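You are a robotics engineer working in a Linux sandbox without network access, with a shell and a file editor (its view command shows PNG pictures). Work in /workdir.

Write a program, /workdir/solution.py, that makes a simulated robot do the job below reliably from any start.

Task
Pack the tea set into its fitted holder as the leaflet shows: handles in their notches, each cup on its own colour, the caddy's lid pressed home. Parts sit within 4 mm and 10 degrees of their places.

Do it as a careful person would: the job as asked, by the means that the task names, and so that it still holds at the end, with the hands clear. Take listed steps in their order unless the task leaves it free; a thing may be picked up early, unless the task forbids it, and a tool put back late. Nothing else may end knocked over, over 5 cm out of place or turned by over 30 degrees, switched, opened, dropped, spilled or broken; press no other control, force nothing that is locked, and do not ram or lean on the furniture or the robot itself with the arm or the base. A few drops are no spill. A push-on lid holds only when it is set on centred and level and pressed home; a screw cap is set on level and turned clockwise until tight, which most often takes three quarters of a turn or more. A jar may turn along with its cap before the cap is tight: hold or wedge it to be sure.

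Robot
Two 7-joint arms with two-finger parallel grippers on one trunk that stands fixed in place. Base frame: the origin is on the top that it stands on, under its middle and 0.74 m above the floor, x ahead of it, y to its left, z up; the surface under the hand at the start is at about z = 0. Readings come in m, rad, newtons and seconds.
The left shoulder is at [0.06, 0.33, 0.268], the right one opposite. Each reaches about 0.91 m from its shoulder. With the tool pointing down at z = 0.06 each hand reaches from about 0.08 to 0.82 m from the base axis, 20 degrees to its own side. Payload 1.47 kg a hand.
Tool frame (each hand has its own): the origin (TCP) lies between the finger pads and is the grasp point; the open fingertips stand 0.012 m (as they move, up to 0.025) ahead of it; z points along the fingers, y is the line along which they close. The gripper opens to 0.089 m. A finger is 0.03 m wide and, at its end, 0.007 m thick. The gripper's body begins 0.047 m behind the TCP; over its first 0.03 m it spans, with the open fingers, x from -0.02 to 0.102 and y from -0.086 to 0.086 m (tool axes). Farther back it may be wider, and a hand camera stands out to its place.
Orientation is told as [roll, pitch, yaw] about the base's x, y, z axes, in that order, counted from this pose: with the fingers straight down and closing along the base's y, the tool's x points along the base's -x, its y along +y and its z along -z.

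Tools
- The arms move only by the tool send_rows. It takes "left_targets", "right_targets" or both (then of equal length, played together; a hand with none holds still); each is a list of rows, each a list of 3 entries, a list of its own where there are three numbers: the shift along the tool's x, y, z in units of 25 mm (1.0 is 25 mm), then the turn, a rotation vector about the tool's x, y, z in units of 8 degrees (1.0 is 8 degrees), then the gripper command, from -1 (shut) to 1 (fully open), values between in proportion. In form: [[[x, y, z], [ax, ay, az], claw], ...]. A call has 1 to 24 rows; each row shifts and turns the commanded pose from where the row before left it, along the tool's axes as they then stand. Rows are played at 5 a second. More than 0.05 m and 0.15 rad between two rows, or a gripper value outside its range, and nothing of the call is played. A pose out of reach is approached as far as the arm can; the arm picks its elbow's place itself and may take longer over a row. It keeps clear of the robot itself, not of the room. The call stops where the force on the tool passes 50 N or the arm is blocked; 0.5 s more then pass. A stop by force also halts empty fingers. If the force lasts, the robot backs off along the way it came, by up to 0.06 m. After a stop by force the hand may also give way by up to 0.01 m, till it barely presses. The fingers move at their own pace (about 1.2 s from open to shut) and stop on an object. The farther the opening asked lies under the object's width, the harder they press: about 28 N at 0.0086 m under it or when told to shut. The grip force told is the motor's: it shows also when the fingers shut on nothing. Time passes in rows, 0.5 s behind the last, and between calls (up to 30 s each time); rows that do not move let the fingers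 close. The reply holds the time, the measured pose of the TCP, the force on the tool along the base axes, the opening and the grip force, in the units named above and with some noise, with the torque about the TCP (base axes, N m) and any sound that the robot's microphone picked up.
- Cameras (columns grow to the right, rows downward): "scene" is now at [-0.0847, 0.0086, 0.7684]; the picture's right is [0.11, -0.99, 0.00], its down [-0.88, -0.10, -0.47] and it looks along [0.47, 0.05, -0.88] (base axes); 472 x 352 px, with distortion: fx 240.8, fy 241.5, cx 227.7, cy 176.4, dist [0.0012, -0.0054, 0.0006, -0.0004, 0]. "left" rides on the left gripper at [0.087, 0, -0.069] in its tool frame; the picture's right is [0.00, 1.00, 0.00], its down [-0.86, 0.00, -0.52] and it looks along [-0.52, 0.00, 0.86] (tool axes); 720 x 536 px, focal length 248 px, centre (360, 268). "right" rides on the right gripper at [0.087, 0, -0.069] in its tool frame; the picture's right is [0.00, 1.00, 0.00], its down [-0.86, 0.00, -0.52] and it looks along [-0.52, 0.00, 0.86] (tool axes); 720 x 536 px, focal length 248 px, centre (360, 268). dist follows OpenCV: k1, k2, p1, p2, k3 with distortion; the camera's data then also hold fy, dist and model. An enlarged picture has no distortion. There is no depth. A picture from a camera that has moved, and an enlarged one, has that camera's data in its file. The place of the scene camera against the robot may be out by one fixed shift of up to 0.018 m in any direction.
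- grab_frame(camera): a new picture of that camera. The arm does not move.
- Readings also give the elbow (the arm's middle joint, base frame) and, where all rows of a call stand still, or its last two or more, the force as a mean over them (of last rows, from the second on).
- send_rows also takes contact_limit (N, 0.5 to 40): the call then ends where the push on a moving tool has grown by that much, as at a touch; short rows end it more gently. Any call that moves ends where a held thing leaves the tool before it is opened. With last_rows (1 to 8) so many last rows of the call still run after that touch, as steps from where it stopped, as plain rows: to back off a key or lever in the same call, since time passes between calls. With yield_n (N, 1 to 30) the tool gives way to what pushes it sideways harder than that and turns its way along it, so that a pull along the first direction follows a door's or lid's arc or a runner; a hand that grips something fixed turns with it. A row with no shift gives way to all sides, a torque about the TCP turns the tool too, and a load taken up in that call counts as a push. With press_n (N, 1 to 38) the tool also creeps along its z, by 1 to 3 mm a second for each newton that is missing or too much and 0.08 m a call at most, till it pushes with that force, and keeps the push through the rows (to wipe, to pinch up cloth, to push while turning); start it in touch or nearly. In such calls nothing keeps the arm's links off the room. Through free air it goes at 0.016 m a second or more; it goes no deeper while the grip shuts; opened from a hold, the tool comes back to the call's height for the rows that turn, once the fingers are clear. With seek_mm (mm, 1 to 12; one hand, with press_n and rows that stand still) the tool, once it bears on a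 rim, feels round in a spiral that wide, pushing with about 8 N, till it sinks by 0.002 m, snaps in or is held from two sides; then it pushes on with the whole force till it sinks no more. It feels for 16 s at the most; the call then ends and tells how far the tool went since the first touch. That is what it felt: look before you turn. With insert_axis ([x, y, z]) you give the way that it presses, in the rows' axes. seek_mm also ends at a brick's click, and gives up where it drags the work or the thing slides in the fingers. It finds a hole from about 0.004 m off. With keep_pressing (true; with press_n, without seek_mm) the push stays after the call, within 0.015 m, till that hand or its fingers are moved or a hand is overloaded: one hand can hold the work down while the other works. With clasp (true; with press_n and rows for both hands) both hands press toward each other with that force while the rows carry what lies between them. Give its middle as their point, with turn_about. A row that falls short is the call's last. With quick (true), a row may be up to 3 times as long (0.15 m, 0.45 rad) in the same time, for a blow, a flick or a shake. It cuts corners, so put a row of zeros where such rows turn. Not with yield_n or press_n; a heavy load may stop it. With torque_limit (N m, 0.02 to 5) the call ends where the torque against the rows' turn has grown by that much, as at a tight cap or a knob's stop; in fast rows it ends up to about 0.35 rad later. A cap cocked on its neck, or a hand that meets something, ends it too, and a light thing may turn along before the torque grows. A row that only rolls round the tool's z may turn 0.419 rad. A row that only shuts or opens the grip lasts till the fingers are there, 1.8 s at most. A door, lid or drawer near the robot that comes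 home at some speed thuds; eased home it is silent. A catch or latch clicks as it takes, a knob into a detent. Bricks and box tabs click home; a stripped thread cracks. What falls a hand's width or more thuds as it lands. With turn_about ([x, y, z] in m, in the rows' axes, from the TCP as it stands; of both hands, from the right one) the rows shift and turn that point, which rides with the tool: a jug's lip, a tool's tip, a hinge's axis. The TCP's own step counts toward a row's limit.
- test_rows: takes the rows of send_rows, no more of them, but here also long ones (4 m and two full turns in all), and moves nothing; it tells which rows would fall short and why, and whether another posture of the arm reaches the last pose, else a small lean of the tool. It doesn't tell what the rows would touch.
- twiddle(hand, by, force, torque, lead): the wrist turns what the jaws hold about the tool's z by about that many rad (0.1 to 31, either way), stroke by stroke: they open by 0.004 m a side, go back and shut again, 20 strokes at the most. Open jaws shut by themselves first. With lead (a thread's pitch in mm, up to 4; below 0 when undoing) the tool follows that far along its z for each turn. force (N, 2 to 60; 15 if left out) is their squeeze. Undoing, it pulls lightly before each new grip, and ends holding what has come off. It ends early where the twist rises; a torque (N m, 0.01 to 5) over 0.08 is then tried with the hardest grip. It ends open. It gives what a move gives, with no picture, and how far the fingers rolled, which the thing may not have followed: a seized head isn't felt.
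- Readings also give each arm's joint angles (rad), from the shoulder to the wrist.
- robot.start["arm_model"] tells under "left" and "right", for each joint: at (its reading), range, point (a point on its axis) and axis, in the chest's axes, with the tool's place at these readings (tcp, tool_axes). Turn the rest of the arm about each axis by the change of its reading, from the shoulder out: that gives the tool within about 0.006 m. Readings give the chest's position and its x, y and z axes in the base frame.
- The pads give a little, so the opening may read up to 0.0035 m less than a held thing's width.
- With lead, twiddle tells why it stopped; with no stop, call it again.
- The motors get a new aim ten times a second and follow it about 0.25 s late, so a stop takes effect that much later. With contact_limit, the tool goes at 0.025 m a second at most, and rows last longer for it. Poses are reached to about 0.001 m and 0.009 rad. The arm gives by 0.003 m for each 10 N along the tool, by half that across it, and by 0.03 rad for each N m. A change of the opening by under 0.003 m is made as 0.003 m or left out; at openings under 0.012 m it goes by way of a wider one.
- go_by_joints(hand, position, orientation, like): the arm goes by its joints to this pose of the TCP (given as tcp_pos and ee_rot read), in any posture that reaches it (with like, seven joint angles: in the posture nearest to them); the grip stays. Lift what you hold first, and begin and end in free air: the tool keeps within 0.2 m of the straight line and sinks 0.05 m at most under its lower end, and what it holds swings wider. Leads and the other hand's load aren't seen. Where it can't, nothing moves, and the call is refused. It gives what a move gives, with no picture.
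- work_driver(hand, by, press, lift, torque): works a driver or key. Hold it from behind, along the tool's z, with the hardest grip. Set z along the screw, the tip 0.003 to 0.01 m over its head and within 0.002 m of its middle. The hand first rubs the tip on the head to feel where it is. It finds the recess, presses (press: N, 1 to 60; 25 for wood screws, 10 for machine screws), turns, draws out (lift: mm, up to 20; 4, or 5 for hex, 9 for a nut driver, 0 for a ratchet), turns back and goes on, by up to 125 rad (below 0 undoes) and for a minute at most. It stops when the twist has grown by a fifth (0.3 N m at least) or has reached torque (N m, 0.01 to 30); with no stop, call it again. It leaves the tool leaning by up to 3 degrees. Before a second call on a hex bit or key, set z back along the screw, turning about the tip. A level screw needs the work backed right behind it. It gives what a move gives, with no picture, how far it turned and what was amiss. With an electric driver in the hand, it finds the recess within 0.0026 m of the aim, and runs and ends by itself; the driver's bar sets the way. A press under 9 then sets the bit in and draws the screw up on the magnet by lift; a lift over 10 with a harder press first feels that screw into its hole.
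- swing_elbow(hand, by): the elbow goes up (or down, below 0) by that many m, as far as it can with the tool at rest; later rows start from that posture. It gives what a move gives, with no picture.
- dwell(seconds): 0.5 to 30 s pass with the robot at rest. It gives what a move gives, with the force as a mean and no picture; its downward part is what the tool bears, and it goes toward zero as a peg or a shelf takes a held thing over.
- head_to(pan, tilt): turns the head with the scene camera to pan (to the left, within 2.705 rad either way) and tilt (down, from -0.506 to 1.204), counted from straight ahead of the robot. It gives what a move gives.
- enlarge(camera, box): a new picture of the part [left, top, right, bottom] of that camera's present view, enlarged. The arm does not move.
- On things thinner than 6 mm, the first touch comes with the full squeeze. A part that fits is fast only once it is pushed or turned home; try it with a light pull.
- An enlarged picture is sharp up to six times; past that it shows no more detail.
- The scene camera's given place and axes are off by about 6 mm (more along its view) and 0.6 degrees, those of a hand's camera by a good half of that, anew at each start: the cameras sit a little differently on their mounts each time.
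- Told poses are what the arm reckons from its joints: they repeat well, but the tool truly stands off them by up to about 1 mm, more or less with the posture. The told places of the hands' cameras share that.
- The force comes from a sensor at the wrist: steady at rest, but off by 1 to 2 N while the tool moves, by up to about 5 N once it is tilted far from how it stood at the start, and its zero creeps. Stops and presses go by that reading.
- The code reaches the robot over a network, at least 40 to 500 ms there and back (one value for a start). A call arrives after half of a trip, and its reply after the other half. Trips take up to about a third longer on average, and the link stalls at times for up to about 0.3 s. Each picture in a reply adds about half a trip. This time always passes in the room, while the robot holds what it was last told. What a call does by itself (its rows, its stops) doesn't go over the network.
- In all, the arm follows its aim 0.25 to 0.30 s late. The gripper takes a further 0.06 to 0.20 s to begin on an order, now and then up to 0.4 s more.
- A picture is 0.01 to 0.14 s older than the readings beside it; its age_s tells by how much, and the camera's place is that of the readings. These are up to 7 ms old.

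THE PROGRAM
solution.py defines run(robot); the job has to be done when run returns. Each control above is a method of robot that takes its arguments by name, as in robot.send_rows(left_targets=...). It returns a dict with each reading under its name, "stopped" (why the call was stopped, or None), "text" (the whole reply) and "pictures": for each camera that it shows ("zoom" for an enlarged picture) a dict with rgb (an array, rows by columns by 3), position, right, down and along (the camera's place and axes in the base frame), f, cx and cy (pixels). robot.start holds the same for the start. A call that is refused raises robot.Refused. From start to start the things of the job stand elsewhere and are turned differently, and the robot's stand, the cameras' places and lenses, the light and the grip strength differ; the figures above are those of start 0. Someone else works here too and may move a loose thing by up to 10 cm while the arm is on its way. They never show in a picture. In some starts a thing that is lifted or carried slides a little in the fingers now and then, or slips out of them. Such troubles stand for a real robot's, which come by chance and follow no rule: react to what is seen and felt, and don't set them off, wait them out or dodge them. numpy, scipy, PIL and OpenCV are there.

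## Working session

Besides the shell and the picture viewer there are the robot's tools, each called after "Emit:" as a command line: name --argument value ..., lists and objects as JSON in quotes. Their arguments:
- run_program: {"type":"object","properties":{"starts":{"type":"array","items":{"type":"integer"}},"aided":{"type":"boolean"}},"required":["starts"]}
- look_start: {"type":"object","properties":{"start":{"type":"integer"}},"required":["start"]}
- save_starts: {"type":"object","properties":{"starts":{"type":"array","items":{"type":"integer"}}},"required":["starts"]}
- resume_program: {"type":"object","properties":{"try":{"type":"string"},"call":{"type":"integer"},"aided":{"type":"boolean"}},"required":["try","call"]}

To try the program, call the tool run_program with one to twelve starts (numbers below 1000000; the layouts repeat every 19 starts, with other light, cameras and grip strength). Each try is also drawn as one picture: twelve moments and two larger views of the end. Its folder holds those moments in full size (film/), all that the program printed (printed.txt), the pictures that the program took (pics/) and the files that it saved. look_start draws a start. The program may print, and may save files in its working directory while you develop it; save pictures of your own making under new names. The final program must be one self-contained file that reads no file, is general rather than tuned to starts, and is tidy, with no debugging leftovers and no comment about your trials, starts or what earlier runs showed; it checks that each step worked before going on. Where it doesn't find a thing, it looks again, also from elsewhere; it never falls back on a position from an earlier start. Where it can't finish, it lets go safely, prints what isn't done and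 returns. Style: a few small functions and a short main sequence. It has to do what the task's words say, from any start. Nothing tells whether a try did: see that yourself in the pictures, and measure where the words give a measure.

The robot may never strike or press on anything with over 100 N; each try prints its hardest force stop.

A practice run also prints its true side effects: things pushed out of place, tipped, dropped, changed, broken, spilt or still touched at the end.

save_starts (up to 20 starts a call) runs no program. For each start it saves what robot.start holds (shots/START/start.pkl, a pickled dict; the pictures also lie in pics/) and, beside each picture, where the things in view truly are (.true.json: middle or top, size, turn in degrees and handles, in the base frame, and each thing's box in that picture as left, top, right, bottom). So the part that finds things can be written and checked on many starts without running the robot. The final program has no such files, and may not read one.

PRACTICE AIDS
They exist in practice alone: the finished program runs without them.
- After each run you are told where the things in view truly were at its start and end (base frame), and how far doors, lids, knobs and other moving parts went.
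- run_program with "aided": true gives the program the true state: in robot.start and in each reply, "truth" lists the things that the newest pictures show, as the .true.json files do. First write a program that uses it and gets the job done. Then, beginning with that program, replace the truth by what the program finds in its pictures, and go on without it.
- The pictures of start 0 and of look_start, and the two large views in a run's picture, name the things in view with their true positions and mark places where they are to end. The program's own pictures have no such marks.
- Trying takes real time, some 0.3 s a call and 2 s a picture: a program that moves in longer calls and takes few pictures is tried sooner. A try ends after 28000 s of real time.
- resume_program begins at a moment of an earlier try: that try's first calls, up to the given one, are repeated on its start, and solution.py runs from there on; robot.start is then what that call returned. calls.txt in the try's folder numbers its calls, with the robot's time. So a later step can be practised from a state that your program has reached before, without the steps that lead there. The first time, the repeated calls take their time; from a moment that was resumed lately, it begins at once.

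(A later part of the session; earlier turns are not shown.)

```bash
cd /workdir && md5sum solution.py dev/final.py dev/final_A.py && wc -l src/*.py && cat build.sh
```

```text
4e23b64d51ee6ad6a5a79173be88a2cd  solution.py
4e23b64d51ee6ad6a5a79173be88a2cd  dev/final.py
4e23b64d51ee6ad6a5a79173be88a2cd  dev/final_A.py
   70 src/1_geometry.py
  151 src/2_shapes.py
  321 src/3_vision.py
  177 src/4_hand.py
  453 src/5_job.py
   26 src/9_dev.py
 1198 total
#!/bin/bash
cd /workdir
cat src/[1-5]_*.py src/9_dev.py > solution.py
cat src/[1-5]_*.py | grep -v '#D$' > dev/final.py
cp dev/final.py dev/core.py
python -c "import ast;ast.parse(open('solution.py').read());ast.parse(open('dev/final.py').read())" && wc -l dev/final.py
```

```bash
cd /workdir && cat src/1_geometry.py src/2_shapes.py
```

```text
"""Pack the tea set into its fitted holder.

The hand cameras find the things by matching their outlines to the edges in the pictures. Each part is then
gripped where fingers and arm have room, measured again in the hand and lowered into its seat, in the leaflet's
order. Lengths are in metres, except in the tables of shapes, which are in millimetres.
"""
from contextlib import suppress
from copy import copy
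from dataclasses import dataclass, replace
from functools import cached_property
from itertools import cycle

import cv2
import numpy as np
from numpy.linalg import inv, norm
from scipy.ndimage import maximum_filter1d
from scipy.optimize import linear_sum_assignment
from scipy.spatial import ConvexHull
from scipy.spatial.transform import Rotation

MM, DEG = 0.001, np.pi / 180
TABLE_TOP, BOARD_TOP, HOLDER_TOP = 0, 6 * MM, 34 * MM
TOPPLED = 30 * DEG


# ---------------------------------------------------------------- poses

def frame(position=(0, 0, 0), roll=0, pitch=0, yaw=0):
    pose = np.eye(4)
    pose[:3, :3] = Rotation.from_euler('xyz', [roll, pitch, yaw]).as_matrix()
    pose[:3, 3] = position
    return pose


def apply(pose, points):
    return points @ pose[:3, :3].T + pose[:3, 3]


def raised(pose, height):
    return frame((0, 0, height)) @ pose


def nudged(pose, step, pivot=(0, 0, 0)):
    """The pose shifted by step[:3] and turned by the rotation vector step[3:] about a point of its own."""
    moved = np.eye(4)
    moved[:3, :3] = Rotation.from_rotvec(step[3:]).as_matrix() @ pose[:3, :3]
    moved[:3, 3] = apply(pose, pivot) + step[:3] - moved[:3, :3] @ pivot
    return moved


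def turn_of(pose):
    return Rotation.from_matrix(pose[:3, :3]).as_rotvec()


def tilt_of(pose):
    return np.arccos(np.clip(pose[2, 2], -1, 1))


def apart(a, b):
    return norm(a[:3, 3] - b[:3, 3])


def unit(vectors):
    return vectors / norm(vectors, axis=-1, keepdims=True)


def circle(count):
    return np.arange(count) * 2 * np.pi / count


# ---------------------------------------------------------------- shapes

def ring(radius, z, x=0, y=0, count=48):
    return np.c_[x + radius * np.cos(circle(count)), y + radius * np.sin(circle(count)), np.full(count, z)] * MM


def lathe(*profile):
    """A round solid whose profile is given as radius and z."""
    return np.vstack([ring(radius, z) for radius, z in profile])


def polygon(corners, z):
    return np.array([(x, y, z) for x, y in corners]) * MM


def rectangle(x0, x1, y0, y1, z):
    return polygon([(x0, y0), (x1, y0), (x1, y1), (x0, y1)], z)


def block(x0, x1, y0, y1, z0, z1):
    return np.vstack([rectangle(x0, x1, y0, y1, z0), rectangle(x0, x1, y0, y1, z1)])


def tube(*knots):
    """Solids along a bent line through the knots, each given as x, z and radius."""
    ball = np.vstack([ring(np.cos(b), np.sin(b), count=12) for b in np.linspace(-1.3, 1.3, 7)])
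    balls = [ball * radius + np.array([x, 0, z]) * MM for x, z, radius in knots]
    return [np.vstack(pair) for pair in zip(balls, balls[1:])]


@dataclass(eq=False)
class Shape:
    """Convex solids and rims, with the origin in the middle of the foot and any handle toward +x."""
    solids: list
    rims: list
    round_to: float = np.inf    # the radius within which it looks the same however it is turned

    @property
    def keyed(self):
        return self.round_to < np.inf

    def beyond_round(self, pose, points):
        return norm(apply(inv(pose), points)[:, :2], axis=1) > self.round_to * MM

    def lowest(self, pose):
        return apply(pose, np.vstack(self.solids))[:, 2].min()

    @cached_property
    def faces(self):
        return [np.unique(ConvexHull(solid).equations.round(6), axis=0) for solid in self.solids]

    @cached_property
    def surface(self):
        points = []
        for solid in self.solids:
            for a, b, c in solid[ConvexHull(solid).simplices]:
                count = int(max(norm(b - a), norm(c - b), norm(a - c)) / (4 * MM)) + 1
                u, v = np.array(np.triu_indices(count + 1))[..., None] / count
                points.append(u * a + (v - u) * b + (1 - v) * c)
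        points = np.vstack(points)
        return points[np.unique(np.round(points / (3 * MM)), axis=0, return_index=True)[1]]

    @cached_property
    def middle(self):
        return self.surface.mean(0)


POT_WELL, PITCHER_WELL, CADDY_WELL = (47.9, 81.4), (47.9, -22), (47.9, -103)
CUP_WELLS = [(-26, y) for y in (96, 32, -32, -96)]
HOLDER = Shape([block(-95, 95, -140, 140, -28, 0)],
               [rectangle(-95, 95, -140, 140, 0), rectangle(-83, -64, -66.9, 66.9, 0),
                ring(29.7, 0, *POT_WELL), ring(27.9, 0, *PITCHER_WELL), ring(22.8, 0, *CADDY_WELL),
                *(ring(20.5, 0, *well) for well in CUP_WELLS)], 0)
LEAFLET = Shape([apply(frame(pitch=-62 * DEG), block(0, 298, -210, 210, 0, 2))], [], 0)
TEAPOT = Shape([lathe((23.6, 0), (27.4, 4), (28.4, 12), (28.6, 24), (28.4, 36), (25.9, 46), (24, 51)),
                *tube((-30, 24.2, 5.5), (-38.8, 31, 5.3), (-44.3, 43, 4.2)),
                *tube(*[(x, z, 3.36) for x, z in [(27, 40.5), (41.2, 42.3), (46.4, 38.9), (48.2, 33), (48.2, 20),
                                                  (45.7, 13), (40, 10.1), (27, 9.4)]])],
               [ring(20, 51.6)], 30)
PITCHER = Shape([lathe((21.2, 0), (25.2, 5), (26.2, 25), (26.1, 58)),
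                 np.vstack([block(24, 43.5, -3.3, 3.3, 13, 41), block(24, 38, -3.3, 3.3, 7.5, 46.2)]),
                 np.array([(-24, 8.8, 58), (-24, -8.8, 58), (-34.1, 0, 58), (-25, 0, 42)]) * MM],
                [ring(26.1, 58), ring(23, 58), polygon([(-24.5, 8.4), (-34.1, 0), (-24.5, -8.4)], 58)], 27)
INFUSER = Shape([lathe((24.1, 31.6), (24.1, 34.9)), lathe((16.4, 0), (18.3, 31))], [ring(24.1, 34.9), ring(16.7, 34.5)])
SIEVE = Shape([lathe((27.7, 13.7), (27.7, 16.7)), lathe((18, 0), (20, 13))], [ring(27.7, 16.7), ring(19.2, 16.4)])
POT_LID = Shape([lathe((23, 7.2), (23, 9.3)), lathe((6.8, 14), (7.8, 24.9), (5.1, 28)), lathe((14, 0), (15, 7.2))],
                [ring(23, 9.3), ring(7.8, 24.9), ring(5.1, 28)])
CADDY = Shape([lathe((20.7, 0), (20.7, 56))], [ring(20.7, 56), ring(19.9, 56)])
CADDY_LID = Shape([lathe((23.8, 0), (23.7, 14), (23.1, 15.2))], [ring(23.7, 14), ring(23.1, 15.2)])
CUP = Shape([lathe((14.1, 0), (17.6, 3.8), (20.5, 35.8))], [ring(20.5, 35.8), ring(17.7, 35.8)])
TONG_ARMS = [[(-65, 0), (-65, 3.8 * s), (65, 7.9 * s), (65, 6.1 * s), (-40.6, 0)] for s in (1, -1)]
TONGS = Shape([np.vstack([polygon(arm, 0), polygon(arm, 14.4)]) for arm in TONG_ARMS],
              [polygon(arm, 14.4) for arm in TONG_ARMS], 0)

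# Tints: the logarithms of red, green and blue, less their mean and less the board's tint.
CLAY = ((0.25, -0.12, -0.13), (0.1, -0.12, 0.02))
RED_AND_TEA = ((0.66, -0.33, -0.33), (0.45, -0.31, -0.14), (-0.19, 0.04, 0.14))
STEEL, WHITE = ((-0.2, -0.04, 0.24),), ((-0.19, -0.02, 0.21),)
GOLD, BAMBOO = ((0.23, 0.19, -0.42),), ((0.05, 0.04, -0.09),)
CUP_TINTS = {'white': WHITE, 'green': ((-0.36, 0.13, 0.23),), 'blue': ((-0.42, -0.1, 0.52), (-0.8, -0.09, 0.89)),
             'yellow': ((0.21, 0.16, -0.38), (0.5, 0.38, -0.88))}


@dataclass
class Hold:
    """Where the jaws take a part."""
    width: float            # between the finger pads
    height: float           # of the grip over the foot
    depth: float = 5        # of the fingertips past the grip
    spare: float = 13       # by which the jaws open wider on the way there


@dataclass(eq=False)
class Part:
    name: str
    shape: Shape
    tints: tuple
    usual: Hold
    sunk: float             # of the foot under the top of what it sits in
    gap: float = 0          # over the seat at release, where the fingertips would meet the seat's rim
    well: tuple = (0, 0)    # the seat's place on the holder
    base: 'Part' = None     # the part that it sits in, if not the holder
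    brim: Hold = None       # where to take it once it has toppled, if not at the usual place
    pose: np.ndarray = None
    packed: bool = False
    attempts: int = 0
    leans: tuple = ()       # of the grips that were tried on it

    @property
    def toppled(self):
        return tilt_of(self.pose) > TOPPLED

    @property
    def hold(self):
        return replace(self.brim or self.usual, depth=5, spare=24) if self.toppled else self.usual


def tea_set():
    """The parts, in the leaflet's order."""
    teapot = Part('teapot', TEAPOT, CLAY, Hold(57, 30, 10), 14, well=POT_WELL)
    pitcher = Part('pitcher', PITCHER, WHITE, Hold(52.4, 42, 14), 14, well=PITCHER_WELL)
    infuser = Part('infuser', INFUSER, STEEL, Hold(48.2, 33.2, 4.5), 31.6, gap=3, base=teapot)
    sieve = Part('sieve', SIEVE, STEEL, Hold(55.4, 15.2, 4.5), 13.7, gap=2, base=pitcher)
    pot_lid = Part('teapot lid', POT_LID, CLAY, Hold(15.8, 24.5, 7), 7, base=infuser, brim=Hold(46, 8.3))
    caddy = Part('caddy', CADDY, RED_AND_TEA, Hold(41.4, 44, 14), 14, well=CADDY_WELL)
    caddy_lid = Part('caddy lid', CADDY_LID, GOLD, Hold(47.4, 11.5, 5), 9.5, base=caddy)
    cups = [Part(colour + ' cup', CUP, tints, Hold(40.6, 34, 12), 14) for colour, tints in CUP_TINTS.items()]
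    tongs = Part('tongs', TONGS, BAMBOO, Hold(12.6, 12.5, 4.5), 5.5, well=(-73.5, 0))
    return [teapot, pitcher, infuser, sieve, pot_lid, caddy, caddy_lid, *cups, tongs]
```

```bash
cd /workdir && cat src/3_vision.py
```

```text
# ---------------------------------------------------------------- seeing

SEEN = 0.3      # the least score of a thing that is there


def camera_pose(picture):
    pose = frame(picture['position'])
    pose[:3, :3] = Rotation.from_matrix(np.c_[picture['right'], picture['down'], picture['along']]).as_matrix()
    return pose


class View:
    """A hand camera's picture. Blinds are solids that hide what lies behind them."""

    def __init__(self, picture, hand, blinds=()):
        self.hand = hand
        self.told = camera_pose(picture)
        focal = picture['f']
        self.lens = np.array([[focal, 0, picture['cx'] - 0.5, 0], [0, focal, picture['cy'] - 0.5, 0], [0, 0, 1, 0]])
        rgb = np.asarray(picture['rgb'], np.float32) / 255
        logs = np.log(cv2.GaussianBlur(rgb, (0, 0), 1.5) + 0.02)
        self.image, self.tint = cv2.GaussianBlur(np.sqrt(rgb), (0, 0), 0.8), logs - logs.mean(2, keepdims=True)
        self.clear = np.pad(np.ones(np.array(rgb.shape[:2]) - 8, np.float32), 4)
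        self.floor, self.grains, self.likenesses = -1, {}, {}
        self.hide(blinds)

    @property
    def camera(self):
        return self.told @ self.hand.mount

    def hide(self, blinds):
        for solid in blinds:
            if apply(inv(self.camera), solid)[:, 2].min() > 0.005:
                hull = cv2.convexHull(self.pixels(solid)).astype(np.int32)
                cv2.fillConvexPoly(self.clear, hull, 0)
                cv2.polylines(self.clear, [hull], True, 0, 5)

    def without(self, blinds=(), floor=-1):
        """The same view with more hidden: what lies behind the blinds or lower than the floor."""
        view = copy(self)
        view.clear, view.floor, view.grains = self.clear.copy(), floor, {}
        view.hide(blinds)
        return view

    def pixels(self, points):
        flat = np.asarray(points, np.float32).reshape(-1, 1, 3)
        return cv2.perspectiveTransform(flat, self.lens @ inv(self.camera)).reshape(*points.shape[:-1], 2)

    def sample(self, layer, points):
        """The layer's values at a two-dimensional array of points; zero outside the picture."""
        return cv2.remap(layer, self.pixels(points), None, cv2.INTER_LINEAR)

    def sees(self, points):
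        return (self.sample(self.clear, points[None])[0] > 0.99) & (points[:, 2] > self.floor)

    def grain(self, blur):
        """For each pixel: how clearly an edge runs there, as cosine and sine of twice its angle, and if it is seen."""
        if blur not in self.grains:
            dx, dy = (cv2.Sobel(self.image, cv2.CV_32F, *order) / 4 for order in ((1, 0), (0, 1)))
            xx, yy, xy = (dx * dx).sum(2), (dy * dy).sum(2), (dx * dy).sum(2)
            grain = cv2.GaussianBlur(np.dstack([yy - xx, -2 * xy]) / (xx + yy + 0.04 ** 2)[..., None], (0, 0), blur)
            self.grains[blur] = np.dstack([grain, np.ones_like(xx)]) * self.clear[..., None]
        return self.grains[blur]

    def likeness(self, tints):
        """For each pixel, from 0 to 1: how much it looks like one of the tints."""
        if tints not in self.likenesses:
            seen = self.tint - self.hand.board_tint
            near = [norm(seen - tint, axis=2) / (0.07 + 0.17 * norm(tint)) for tint in tints]
            self.likenesses = {tints: np.float32(1 / (1 + np.min(near, axis=0) ** 4))}
        return self.likenesses[tints]


def gather(views, layer_of, points):
    """The values of each view's layer at those of the points that it sees."""
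    return np.concatenate([view.sample(layer_of(view), points[None])[0][view.sees(points)] for view in views])


def along(loop, step):
    """Evenly spaced points on a closed line, and its direction at them."""
    sides = np.roll(loop, -1, 0) - loop
    ends = np.r_[0, np.cumsum(norm(sides, axis=1))]
    places = np.arange(step / 2, ends[-1], step)
    side = np.searchsorted(ends, places) - 1
    directions = sides[side] / np.diff(ends)[side, None]
    return loop[side] + directions * (places - ends[side])[:, None], directions


def outline(shape, pose, view, step=2 * MM):
    """Points and directions of the edges that the shape shows in the view: its rims and its silhouettes."""
    loops = [solid[cv2.convexHull(view.pixels(apply(pose, solid)), returnPoints=False)[:, 0]] for solid in shape.solids]
    points, directions = (np.vstack(column) for column in zip(*(along(loop, step) for loop in shape.rims + loops)))
    eye, shown = apply(inv(pose), view.camera[:3, 3]), np.ones(len(points), bool)
    for loop, faces in zip(loops, shape.faces):
        front = faces[faces[:, :3] @ eye + faces[:, 3] > 0]
        sides = np.cross(loop - eye, np.roll(loop, -1, 0) - eye)
        shown &= (points @ front[:, :3].T + front[:, 3] > -0.6 * MM).any(1) | ((points - eye) @ sides.T < 0).any(1)
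    return apply(pose, points[shown]), directions[shown] @ pose[:3, :3].T


def support(view, points, directions, shifts, blur=1.2):
    """For each shift of an outline: how well its points lie on edges that run its way, and how many are seen."""
    run = view.pixels(points + MM * directions) - view.pixels(points)
    angle = 2 * np.arctan2(run[:, 1], run[:, 0])
    shifted = np.tile(np.float32(shifts), len(points)) + np.float32(points).ravel()
    grain = view.sample(view.grain(blur), shifted.reshape(len(shifts), -1, 3))
    return grain[..., 0] @ np.cos(angle) + grain[..., 1] @ np.sin(angle), grain[..., 2].sum(1)


def evidence(shape, pose, views, keys_only=False):
    """The support for the outline, or for its handle and spout alone, and the number of points seen."""
    total = np.zeros(2)
    for view in views:
        points, directions = outline(shape, pose, view)
        seen = view.sees(points) & (shape.beyond_round(pose, points) if keys_only else True)
        if seen.any():
            total += np.ravel(support(view, points[seen], directions[seen], np.zeros((1, 3))))
    return total


def edge_offsets(shape, pose, view, reach):
    """The outline's visible points, their normals, how far along these an edge lies, and how sure that is."""
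    points, directions = outline(shape, pose, view)
    seen = view.sees(points)
    points, directions = points[seen], directions[seen]
    normals = unit(np.cross(points - view.camera[:3, 3], directions))
    if not seen.any():
        return points, normals, np.zeros(0), np.zeros(0)
    step = apart(pose, view.camera) / view.lens[0, 0] / 2
    reach = max(reach, 2 * step)
    count = int(3 * reach / step) + 3
    places = np.arange(-count, count + 1) * step
    across = points[:, None] + places[:, None] * normals[:, None]
    profile = sum(view.sample(view.image, across + shift * MM * directions[:, None]) for shift in (-0.6, 0, 0.6)) / 3
    slope = norm(profile[:, 2:] - profile[:, :-2], axis=2)
    before, here, after = slope[:, :-2], slope[:, 1:-1], slope[:, 2:]
    peak = (here > after) & (here >= before)
    offsets = places[2:-2] + peak * step * (after - before) / np.maximum(4 * here - 2 * after - 2 * before, 1e-9)
    weights = peak * here ** 2 / (here ** 2 + 0.025 ** 2) * np.exp(-0.5 * (offsets / reach) ** 2)
    total = weights.sum(1)
    return points, normals, (weights * offsets).sum(1) / (total + 1e-9), total / (total + 0.15)


def least_step(rows, trust, gone):
    """The step that best meets the rows of slopes, offsets and weights, where trust holds back what has gone so far."""
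    slopes, offsets, weights = map(np.concatenate, zip(*rows))
    weighted = slopes.T * weights
    return np.linalg.solve(weighted @ slopes + np.diag(trust), weighted @ offsets - trust * gone)


# How much a fit trusts the pose that it starts from: in x, y, z, and in the turns about them.
FREE = np.array([0.1, 0.1, 0.1, 1e-4, 1e-4, 1e-4])
STANDING = np.array([0.1, 0.1, 100, 1e-4, 1e-4, 1e-4])
HELD = np.array([5, 5, 5, 1e-3, 1e-3, 1e-3])
UPRIGHT = np.array([0.1, 0.1, 0.1, 1e9, 1e9, 1e-4])
LEVEL = np.array([0.1, 0.1, 1e9, 1e9, 1e9, 1e-4])
MOUNT = np.array([0.3, 0.3, 0.3, 0.1, 0.1, 0.1])
REACHES = np.array([4, 4, 3, 2.5, 2, 1.5, 1.5, 1, 1, 0.7, 0.5, 0.4, 0.4]) * MM
WIDELY, NEARBY, CLOSELY = REACHES, REACHES[3:], REACHES[7:]


def fit(shape, pose, views, trust=FREE, reaches=NEARBY):
    """Draw the pose onto the edges in the views. Gives the pose and the share of its outline that lies on edges."""
    gone = np.zeros(6)
    for reach in reaches:
        rows = []
        for view in views:
            points, normals, offsets, weights = edge_offsets(shape, pose, view, reach)
            levers, axis = np.cross(points - pose[:3, 3], normals), pose[:3, 2]
            levers -= np.outer(levers @ axis * ~shape.beyond_round(pose, points), axis)
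            rows.append((np.c_[normals, levers], offsets, weights))
        step = least_step(rows, trust, gone)
        pose, gone = nudged(pose, step), gone + step
    hits, seen = evidence(shape, pose, views)
    return pose, hits / (seen + 10)


def by_score(found):
    return found[1]


def tea_on_top(pose, views):
    """The caddy's outline is the same both ways up, so its ends are told apart by colour: the bottom is red."""
    def red_on_top(trial):
        top = apply(trial, ring(10, 56))
        facing = [view for view in views if unit(view.camera[:3, 3] - top[0]) @ trial[:3, 2] > 0.2]
        return gather(facing, lambda view: view.tint - view.hand.board_tint, top).sum(0) @ (1, -1, 0) if facing else 0

    return min(pose, pose @ frame((0, 0, 56 * MM), roll=np.pi), key=red_on_top)


def match(part, guesses, views, trust):
    """Fit a part from each guess, favouring the first. Gives the best pose, scored by outline, colour and tilt."""
    fits = [fit(part.shape, guess, views, trust, reaches) for guess in guesses for reaches in (NEARBY, CLOSELY)]
    pose, score = fits[np.argmax([score + 0.06 * (k < 2) for k, (_, score) in enumerate(fits)])]
    if part.shape is CADDY:
        pose = tea_on_top(pose, views)
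    likeness = gather(views, lambda view: view.likeness(part.tints), apply(pose, part.shape.surface))
    return pose, score * min(1, 0.2 + 1.5 * likeness.sum() / (len(likeness) + 1)) * (1 - tilt_of(pose) / 30)


def settled(shape, pose):
    """The pose set down on the table, the board or the holder, if it is that near one of them."""
    drop = min(np.subtract((TABLE_TOP, BOARD_TOP, HOLDER_TOP), shape.lowest(pose)), key=abs)
    return raised(pose, drop) if abs(drop) < 4 * MM else pose


def match_resting(part, pose, views):
    """Match a part that rests on something near the pose, upright by preference."""
    top = (0, 0, part.usual.height * MM)
    tips = [np.cross(pose[:3, 2], (0, 0, 1))] * int(tilt_of(pose) < 20 * DEG) + [np.zeros(3)]
    guesses = [settled(part.shape, nudged(pose, np.r_[0, 0, 0, tip], top)) for tip in tips]
    pose = settled(part.shape, match(part, guesses, views, STANDING)[0])
    level = part.shape.lowest(pose)
    other_level = [raised(pose, TABLE_TOP + BOARD_TOP - 2 * level)] if level < 2 * BOARD_TOP else []
    return match(part, [pose, *other_level], views, STANDING)


def match_held(part, pose, view, tool):
    """Match a part that was gripped in the pose, and may have slid, swung or turned between the fingers since."""
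    middle = part.shape.middle
    swings = [frame(-apply(pose, middle)) @ nudged(pose, np.r_[0, 0, 0, angle * tool[:3, 1]], middle)
              for angle in np.arange(-88, 89, 8) * DEG]
    spots = apply(pose, middle) + grid(-0.024, 0.025, -0.01, 0.035, 0, 2 * MM)[:, [0, 2, 1]] @ tool[:3, :3].T
    slid = [raised(pose, -slide * MM) for slide in (3, 6, 9, 15)]
    pose, _ = match(part, [pose, *slid, *search(part.shape, [view], spots, swings, 2, 1)], [view], HELD)
    pose, sight = turned(part.shape, pose, [view]), unit(apply(pose, middle) - view.camera[:3, 3])
    return match(part, [frame(sight * farther * MM) @ pose for farther in (0, -6, 6)], [view], HELD)


def search(shape, views, spots, turns, count, coarse):
    """Try the shape in every turn at every spot. Gives the best poses that differ in place or tilt, best first."""
    hits, seen = tally = np.zeros((2, len(turns), len(spots)))
    tiles = np.unique(np.round(spots[:, :2] / 0.16), axis=0, return_inverse=True)[1].ravel()
    for tile in (np.flatnonzero(tiles == number) for number in range(tiles.max() + 1)):
        middle = spots[tile].mean(0)
        for view in (view for view in views if shape is LEAFLET or view.sees(spots[tile]).any()):
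            for k, turn in enumerate(turns):
                lines = outline(shape, frame(middle) @ turn, view, 7 * MM * coarse)
                tally[:, k, tile] += support(view, *lines, spots[tile] - middle, 1.2 * coarse)
    score, axes, poses = hits / (seen + 0.1 * seen.max() + 1), np.array(turns)[:, :3, 2], []
    while len(poses) < count and score.max() > -1:
        k, best = np.unravel_index(score.argmax(), score.shape)
        poses.append(frame(spots[best]) @ turns[k])
        score[np.ix_(axes @ axes[k] > 0.6, norm(spots - spots[best], axis=1) < 15 * MM)] = -1
    return poses


def grid(x0, x1, y0, y1, z, step):
    x, y = np.meshgrid(np.arange(x0, x1, step), np.arange(y0, y1, step))
    return np.c_[x.ravel(), y.ravel(), np.full(x.size, z)]


def spins(count):
    return [frame(yaw=angle) for angle in circle(count)]


def lyings(shape, fallen):
    """Ways in which the shape may lie on the origin: about upright, or anyhow if it may have fallen."""
    if shape is TONGS:
        tilts = (-20, -10, 10, 20) if fallen else (0,)
        turns = [spin @ frame(pitch=tilt * DEG) for tilt in tilts for spin in spins(90)]
    else:
        turns = [spin @ frame(pitch=tilt) @ spin.T for tilt in np.arange(0, 181 if fallen else 25, 12) * DEG
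                 for spin in spins(int(26 * np.sin(tilt)) + 1)]
    points = [apply(turn, shape.surface) for turn in turns]
    return [frame(-np.r_[p[:, :2].mean(0), p[:, 2].min()]) @ turn for turn, p in zip(turns, points)]


def promising(part, views, spots, count=2500):
    """The spots at which the views show the part's colour, with edges round about."""
    middles = np.array_split(spots + (0, 0, part.shape.middle[2]), len(spots) // 30000 + 1)
    total = np.zeros((len(spots), 2))
    for view in views:
        edges = cv2.GaussianBlur(norm(view.grain(1.2)[..., :2], axis=2), (0, 0), 14)
        layer = np.dstack([edges * cv2.GaussianBlur(view.likeness(part.tints), (0, 0), 5) * view.clear, view.clear])
        total += np.vstack([view.sample(layer, points[None])[0] for points in middles])
    return spots[np.argsort(-total[:, 0] / (total[:, 1] + 0.3))[:count]]


def turned(shape, pose, views):
    """The pose turned about its own axis so that handle and spout, if there are any, lie best on edges."""
    if shape not in (TEAPOT, PITCHER):
        return pose
    return max((pose @ spin for spin in spins(90)), key=lambda turn: evidence(shape, turn, views, True) @ (1, -0.1))


def sightings(part, views, spots):
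    """Poses in which the part may be at the spots, each with its score, which favours a part that stands."""
    shape, spots = part.shape, promising(part, views, spots)
    body = Shape(shape.solids[:1], shape.rims) if shape in (TEAPOT, PITCHER) else shape
    coarse = 1.5 if shape is TONGS else 1
    poses = search(body, views, spots, lyings(body, fallen=False), 4, coarse)
    if part.attempts > 1:
        poses += search(body, views, spots, lyings(body, fallen=True), 8, coarse)
    found = [match_resting(part, turned(shape, fit(body, pose, views)[0], views), views) for pose in poses]
    return [(pose, SEEN + (score - SEEN) * (0.6 if tilt_of(pose) > TOPPLED else 1)) for pose, score in found]


def find_rigid(shape, views, spots, turns, trust):
    """The best pose of a large thing, and its score."""
    guesses = search(shape, views, spots, turns, 4, 2.5)
    return max((fit(shape, pose, views, trust, WIDELY) for pose in guesses), key=by_score)


def calibrate(hand, holder, views):
    """Fit the holder's pose and the small error of the camera's mount to views of one hand. Gives the holder's pose."""
    error = np.r_[hand.mount[:3, 3], turn_of(hand.mount)]
    for reach in np.repeat(NEARBY, 2):
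        rows = []
        for view in views:
            points, normals, offsets, weights = edge_offsets(HOLDER, holder, view, reach)
            axes, eye = view.camera[:3, :3], view.camera[:3, 3]
            rows.append((np.c_[normals, np.cross(points - holder[:3, 3], normals),
                               -normals @ axes, -np.cross(points - eye, normals) @ axes], offsets, weights))
        step = least_step(rows, np.r_[LEVEL, MOUNT], np.r_[np.zeros(6), error])
        holder, error = nudged(holder, step[:6]), error + step[6:]
        hand.mount = nudged(np.eye(4), error)
    return holder
```

```bash
cd /workdir && cat src/4_hand.py src/9_dev.py
```

```text
# ---------------------------------------------------------------- moving

DOWN = np.diag([-1.0, 1.0, -1.0, 1.0])
WIDE = 89.4 * MM        # the jaws' full opening
TOUCH = 5               # newtons
ROOM = 1.5 * MM         # that the fingers need at the least
MARGIN = 22 * MM        # kept from all things on the way, which leaves room for a held part to slide
FAR_BOX, NEAR_BOX = [130, 0, 590, 342], [150, 140, 570, 453]    # the parts of a picture that are enlarged


class Setback(Exception):
    """A step didn't go as it should."""


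def fingertip(width):
    """How far the fingertips stand ahead of the tool's origin at this opening."""
    return np.sqrt(0.055 ** 2 - (width / 2 - 0.0089) ** 2) - 0.03


def fingers(width):
    half, tip = width / 2 / MM, fingertip(width) / MM
    return [block(-15, 15, side * half, side * (half + thick), tip - back, tip - front) for side in (1, -1)
            for front, back, thick in ((0, 10, 8), (10, 37, 14), (37, 55, 28), (55, 95, 50))]


def gripper(width):
    return fingers(width) + [block(-25, 25, -52, 52, -90, -45), block(-22, 102, -18, 18, -110, -55),
                             block(-50, 50, -55, 55, -260, -90)]


def clearance(boxes, tool, cloud):
    """For each box in the tool's frame: its distance from the cloud's points and from the board's top."""
    local = apply(inv(tool), cloud)
    local = local[(np.abs(local - (0.01, 0, -0.09)) < (0.13, 0.12, 0.22)).all(1)]
    outside = (np.maximum(np.maximum(box.min(0) - local, local - box.max(0)), 0) for box in boxes)
    return np.minimum([np.sqrt(np.einsum('ij,ij->i', out, out).min(initial=1)) for out in outside],
                      apply(tool, np.array(boxes))[..., 2].min(1) - BOARD_TOP)


def lift_over(boxes, tool, cloud):
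    """By how much the tool has to be raised for the boxes to keep the margin."""
    lifts = np.arange(0, 0.2, 5 * MM)
    return next((lift for lift in lifts if clearance(boxes, raised(tool, lift), cloud).min() > MARGIN), 0.2)


def backed(tool, distance):
    """The tool drawn back as nearly upward as it can be while a thing stays between its jaws."""
    return frame(distance * unit((0, 0, 1) - tool[2, 1] * tool[:3, 1])) @ tool


class Hand:
    """One arm with its jaws and its camera."""

    def __init__(self, robot, side):
        self.robot, self.side = robot, side
        self.base = np.array(robot.start['arm_model'][side]['point'][0][:2])
        self.sign = np.sign(self.base[1])
        self.home = frame((0.32, 0.48 * self.sign, 0.33), yaw=np.pi) @ DOWN
        self.mount, self.board_tint = np.eye(4), None
        self.opening, self.heard = WIDE, ''
        self.gripped = self.held = None     # a part's pose in the tool's frame: as gripped, and as last seen
        self.note(robot.start)
        self.tool_from_camera = inv(camera_pose(robot.start['pictures'][side])) @ self.pose

    def note(self, reply):
        self.pose = frame(reply[self.side + '_tcp_pos'], *reply[self.side + '_ee_rot']) @ DOWN
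        self.width = reply[self.side + '_grip_width']
        self.wound = abs(reply[self.side + '_joint angles'][2]) > 0.5
        self.heard += ''.join(line for line in reply['text'].splitlines() if line.startswith('heard'))
        return reply

    @property
    def holds(self):
        return self.opening == 0 and self.width > 4 * MM

    def polar(self, pose):
        """A tool pose as radius and bearing from the arm's base, height, roll, pitch, and the wrist's twist."""
        x, y = pose[:2, 3] - self.base
        roll, pitch, yaw = Rotation.from_matrix((pose @ DOWN)[:3, :3]).as_euler('xyz')
        bearing = np.arctan2(y, x)
        return np.array([np.hypot(x, y), bearing, pose[2, 3], roll, pitch, (yaw - bearing) % (2 * np.pi) - np.pi])

    def unpolar(self, radius, bearing, z, roll, pitch, twist):
        x, y = self.base + radius * np.array([np.cos(bearing), np.sin(bearing)])
        return frame((x, y, z), roll, pitch, twist + bearing + np.pi) @ DOWN

    def strain(self, tool):
        """How near the tool pose is to the wrist's limits; infinite beyond them."""
        twist, wrist_radius = abs(self.polar(tool)[5]), self.polar(tool @ frame((0, 0, -0.2)))[0]
        if tool[2, 2] > -0.45 or twist > 160 * DEG or wrist_radius < 0.14:
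            return np.inf
        return (twist / (150 * DEG)) ** 4 + max(0, 0.21 - wrist_radius) / 0.015 + abs(tool[2, 1])

    def way(self, start, goal, step, turn=0.14):
        """Poses from start to goal that go round the arm's base and keep the wrist within its range."""
        a, b = self.polar(start), self.polar(goal)
        radius, bearing, z, roll, pitch, twist = b - a
        length, angle = norm([radius, bearing * max(a[0], b[0]), z]), np.hypot(roll, pitch) + abs(twist + bearing)
        return [self.unpolar(*point) for point in np.linspace(a, b, int(max(length / step, angle / turn)) + 2)[1:]]

    def targets(self, path):
        steps = [inv(a) @ b for a, b in zip([self.pose] + path, path)]
        claw = float(np.clip(2 * self.opening / WIDE - 1, -1, 1))
        return {self.side + '_targets': [[(step[:3, 3] / 0.025).tolist(), (turn_of(step) / (8 * DEG)).tolist(), claw]
                                         for step in steps]}

    def reaches(self, *goals):
        path = [self.pose]
        for goal in goals:
            path += self.way(path[-1], goal, 0.15, 0.8)
        return 'every row is in reach' in self.robot.test_rows(**self.targets(path[1:][:24]))['text']

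    def play(self, path, **options):
        """Send the poses as rows. Gives the reason if a call was stopped."""
        rows = self.targets(path)[self.side + '_targets']
        for first in range(0, len(rows), 24):
            reply = self.note(self.robot.send_rows(**{self.side + '_targets': rows[first:first + 24]}, **options))
            log('   rows', self.side, len(rows), options, mm(self.pose), 'off', mm(inv(path[:first + 24][-1]) @ self.pose), 'w %.1f' % (self.width / MM), np.round(reply[self.side + '_contact_force'], 1), reply['stopped'], reply['time_s'], extra(reply))  #D
            if reply['stopped']:
                return reply['stopped']
        return None

    def move(self, *goals, step=20 * MM):
        """Go through the goals, and make up for what is missing at the last."""
        for _ in range(3):
            path = [self.pose]
            for goal in goals:
                path += self.way(path[-1], goal, step)
            stopped = self.play(path[1:] + path[-1:])
            if stopped:
                raise Setback(stopped)
            if apart(self.pose, goals[-1]) < 3 * MM:
                return
            goals = goals[-1:]
        raise Setback('the arm fell short')

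    def rise(self, height):
        self.play(self.way(self.pose, raised(self.pose, height), 10 * MM))

    def withdraw(self, height):
        """Go up to the height, and straighten the tool on the way."""
        radius, bearing, z, _, _, twist = self.polar(self.pose)
        self.play(self.way(self.pose, self.unpolar(radius, bearing, max(z, height), 0, 0, twist), 30 * MM))

    def feel(self, goal):
        """Go slowly to the goal, or till something is touched. Gives the distance that is left."""
        self.play(self.way(self.pose, goal, 4 * MM), contact_limit=TOUCH)
        return apart(self.pose, goal)

    def travel(self, goal, cloud, load=None):
        """Go to the goal, over the things on the way, but no higher than that takes."""
        boxes = gripper(max(self.opening, self.width)) + ([] if load is None else [load])
        step = 30 * MM if load is None else 20 * MM
        path = [self.pose] + self.way(self.pose, goal, step)
        lifts = maximum_filter1d([lift_over(boxes, pose, cloud) for pose in path], 3)
        self.move(*map(raised, path, lifts), goal, step=step * 1.2)

    def grip(self, opening):
        self.opening = opening
        self.play([self.pose] * 2)

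    def look(self, box):
        picture = self.robot.enlarge(camera=self.side, box=box)['pictures']['zoom']
        self.pose = camera_pose(picture) @ self.tool_from_camera
        return keep(View(picture, self, [apply(self.pose, finger) for finger in fingers(self.width)]), picture)  #D
        return View(picture, self, [apply(self.pose, finger) for finger in fingers(self.width)])

    def unwind(self):
        """Go home by the joints, in the posture that leaves them all room to turn. That is safe only high up."""
        self.withdraw(self.home[2, 3])
        if self.pose[2, 3] > 0.22:
            with suppress(self.robot.Refused):
                self.note(self.robot.go_by_joints(hand=self.side, position=self.home[:3, 3].tolist(),
                                                  orientation=[0, 0, np.pi], like=[-0.5, -0.5, 0, 2.2, 0, 1.4, -0.5]))
        log('   unwound', self.side, mm(self.pose), self.wound)  #D




import pickle, time, re
_LOG = open('log.txt', 'w'); _VIEWS = []; _TRUTH = {}
def log(*a): print(*a, file=_LOG, flush=True)
def mm(T): return '[%.1f %.1f %.1f | %.1f %.1f %.1f]' % (*(T[:3, 3] / MM), *(Rotation.from_matrix((T @ DOWN if T[2, 2] < 0 else T)[:3, :3]).as_euler('xyz') / DEG))
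def extra(reply):
    return ' '.join(l for l in reply['text'].split('\n') if not re.match(r'(time_s|left|right|chest|head|truth)', l))[:300]
def keep(view, picture):
    h = view.hand; log('   pic', Spy.n, h.side)
    _VIEWS.append(dict(n=Spy.n, side=h.side, pose=h.pose, width=h.width, mount=h.mount, pic={k: v for k, v in picture.items() if k != 'rgb'}, truth=Spy.truth))
    pickle.dump(_VIEWS, open('views.pkl', 'wb'))
    return view
class Spy:
    n = 0; truth = None
    def __init__(s, robot): s.r = robot; s.start = robot.start; s.Refused = robot.Refused
    def __getattr__(s, name):
        def call(**k):
            Spy.n += 1
            r = getattr(s.r, name)(**k)
            if name == 'enlarge': Spy.truth = r.get('truth')
            return r
        return call
def finish(job):
    pickle.dump({h.side: (h.mount, h.board_tint) for h in job.hands}, open('hands.pkl', 'wb'))
    import resource; log('cpu', time.process_time(), 'peak MB', resource.getrusage(0).ru_maxrss // 1024)
```

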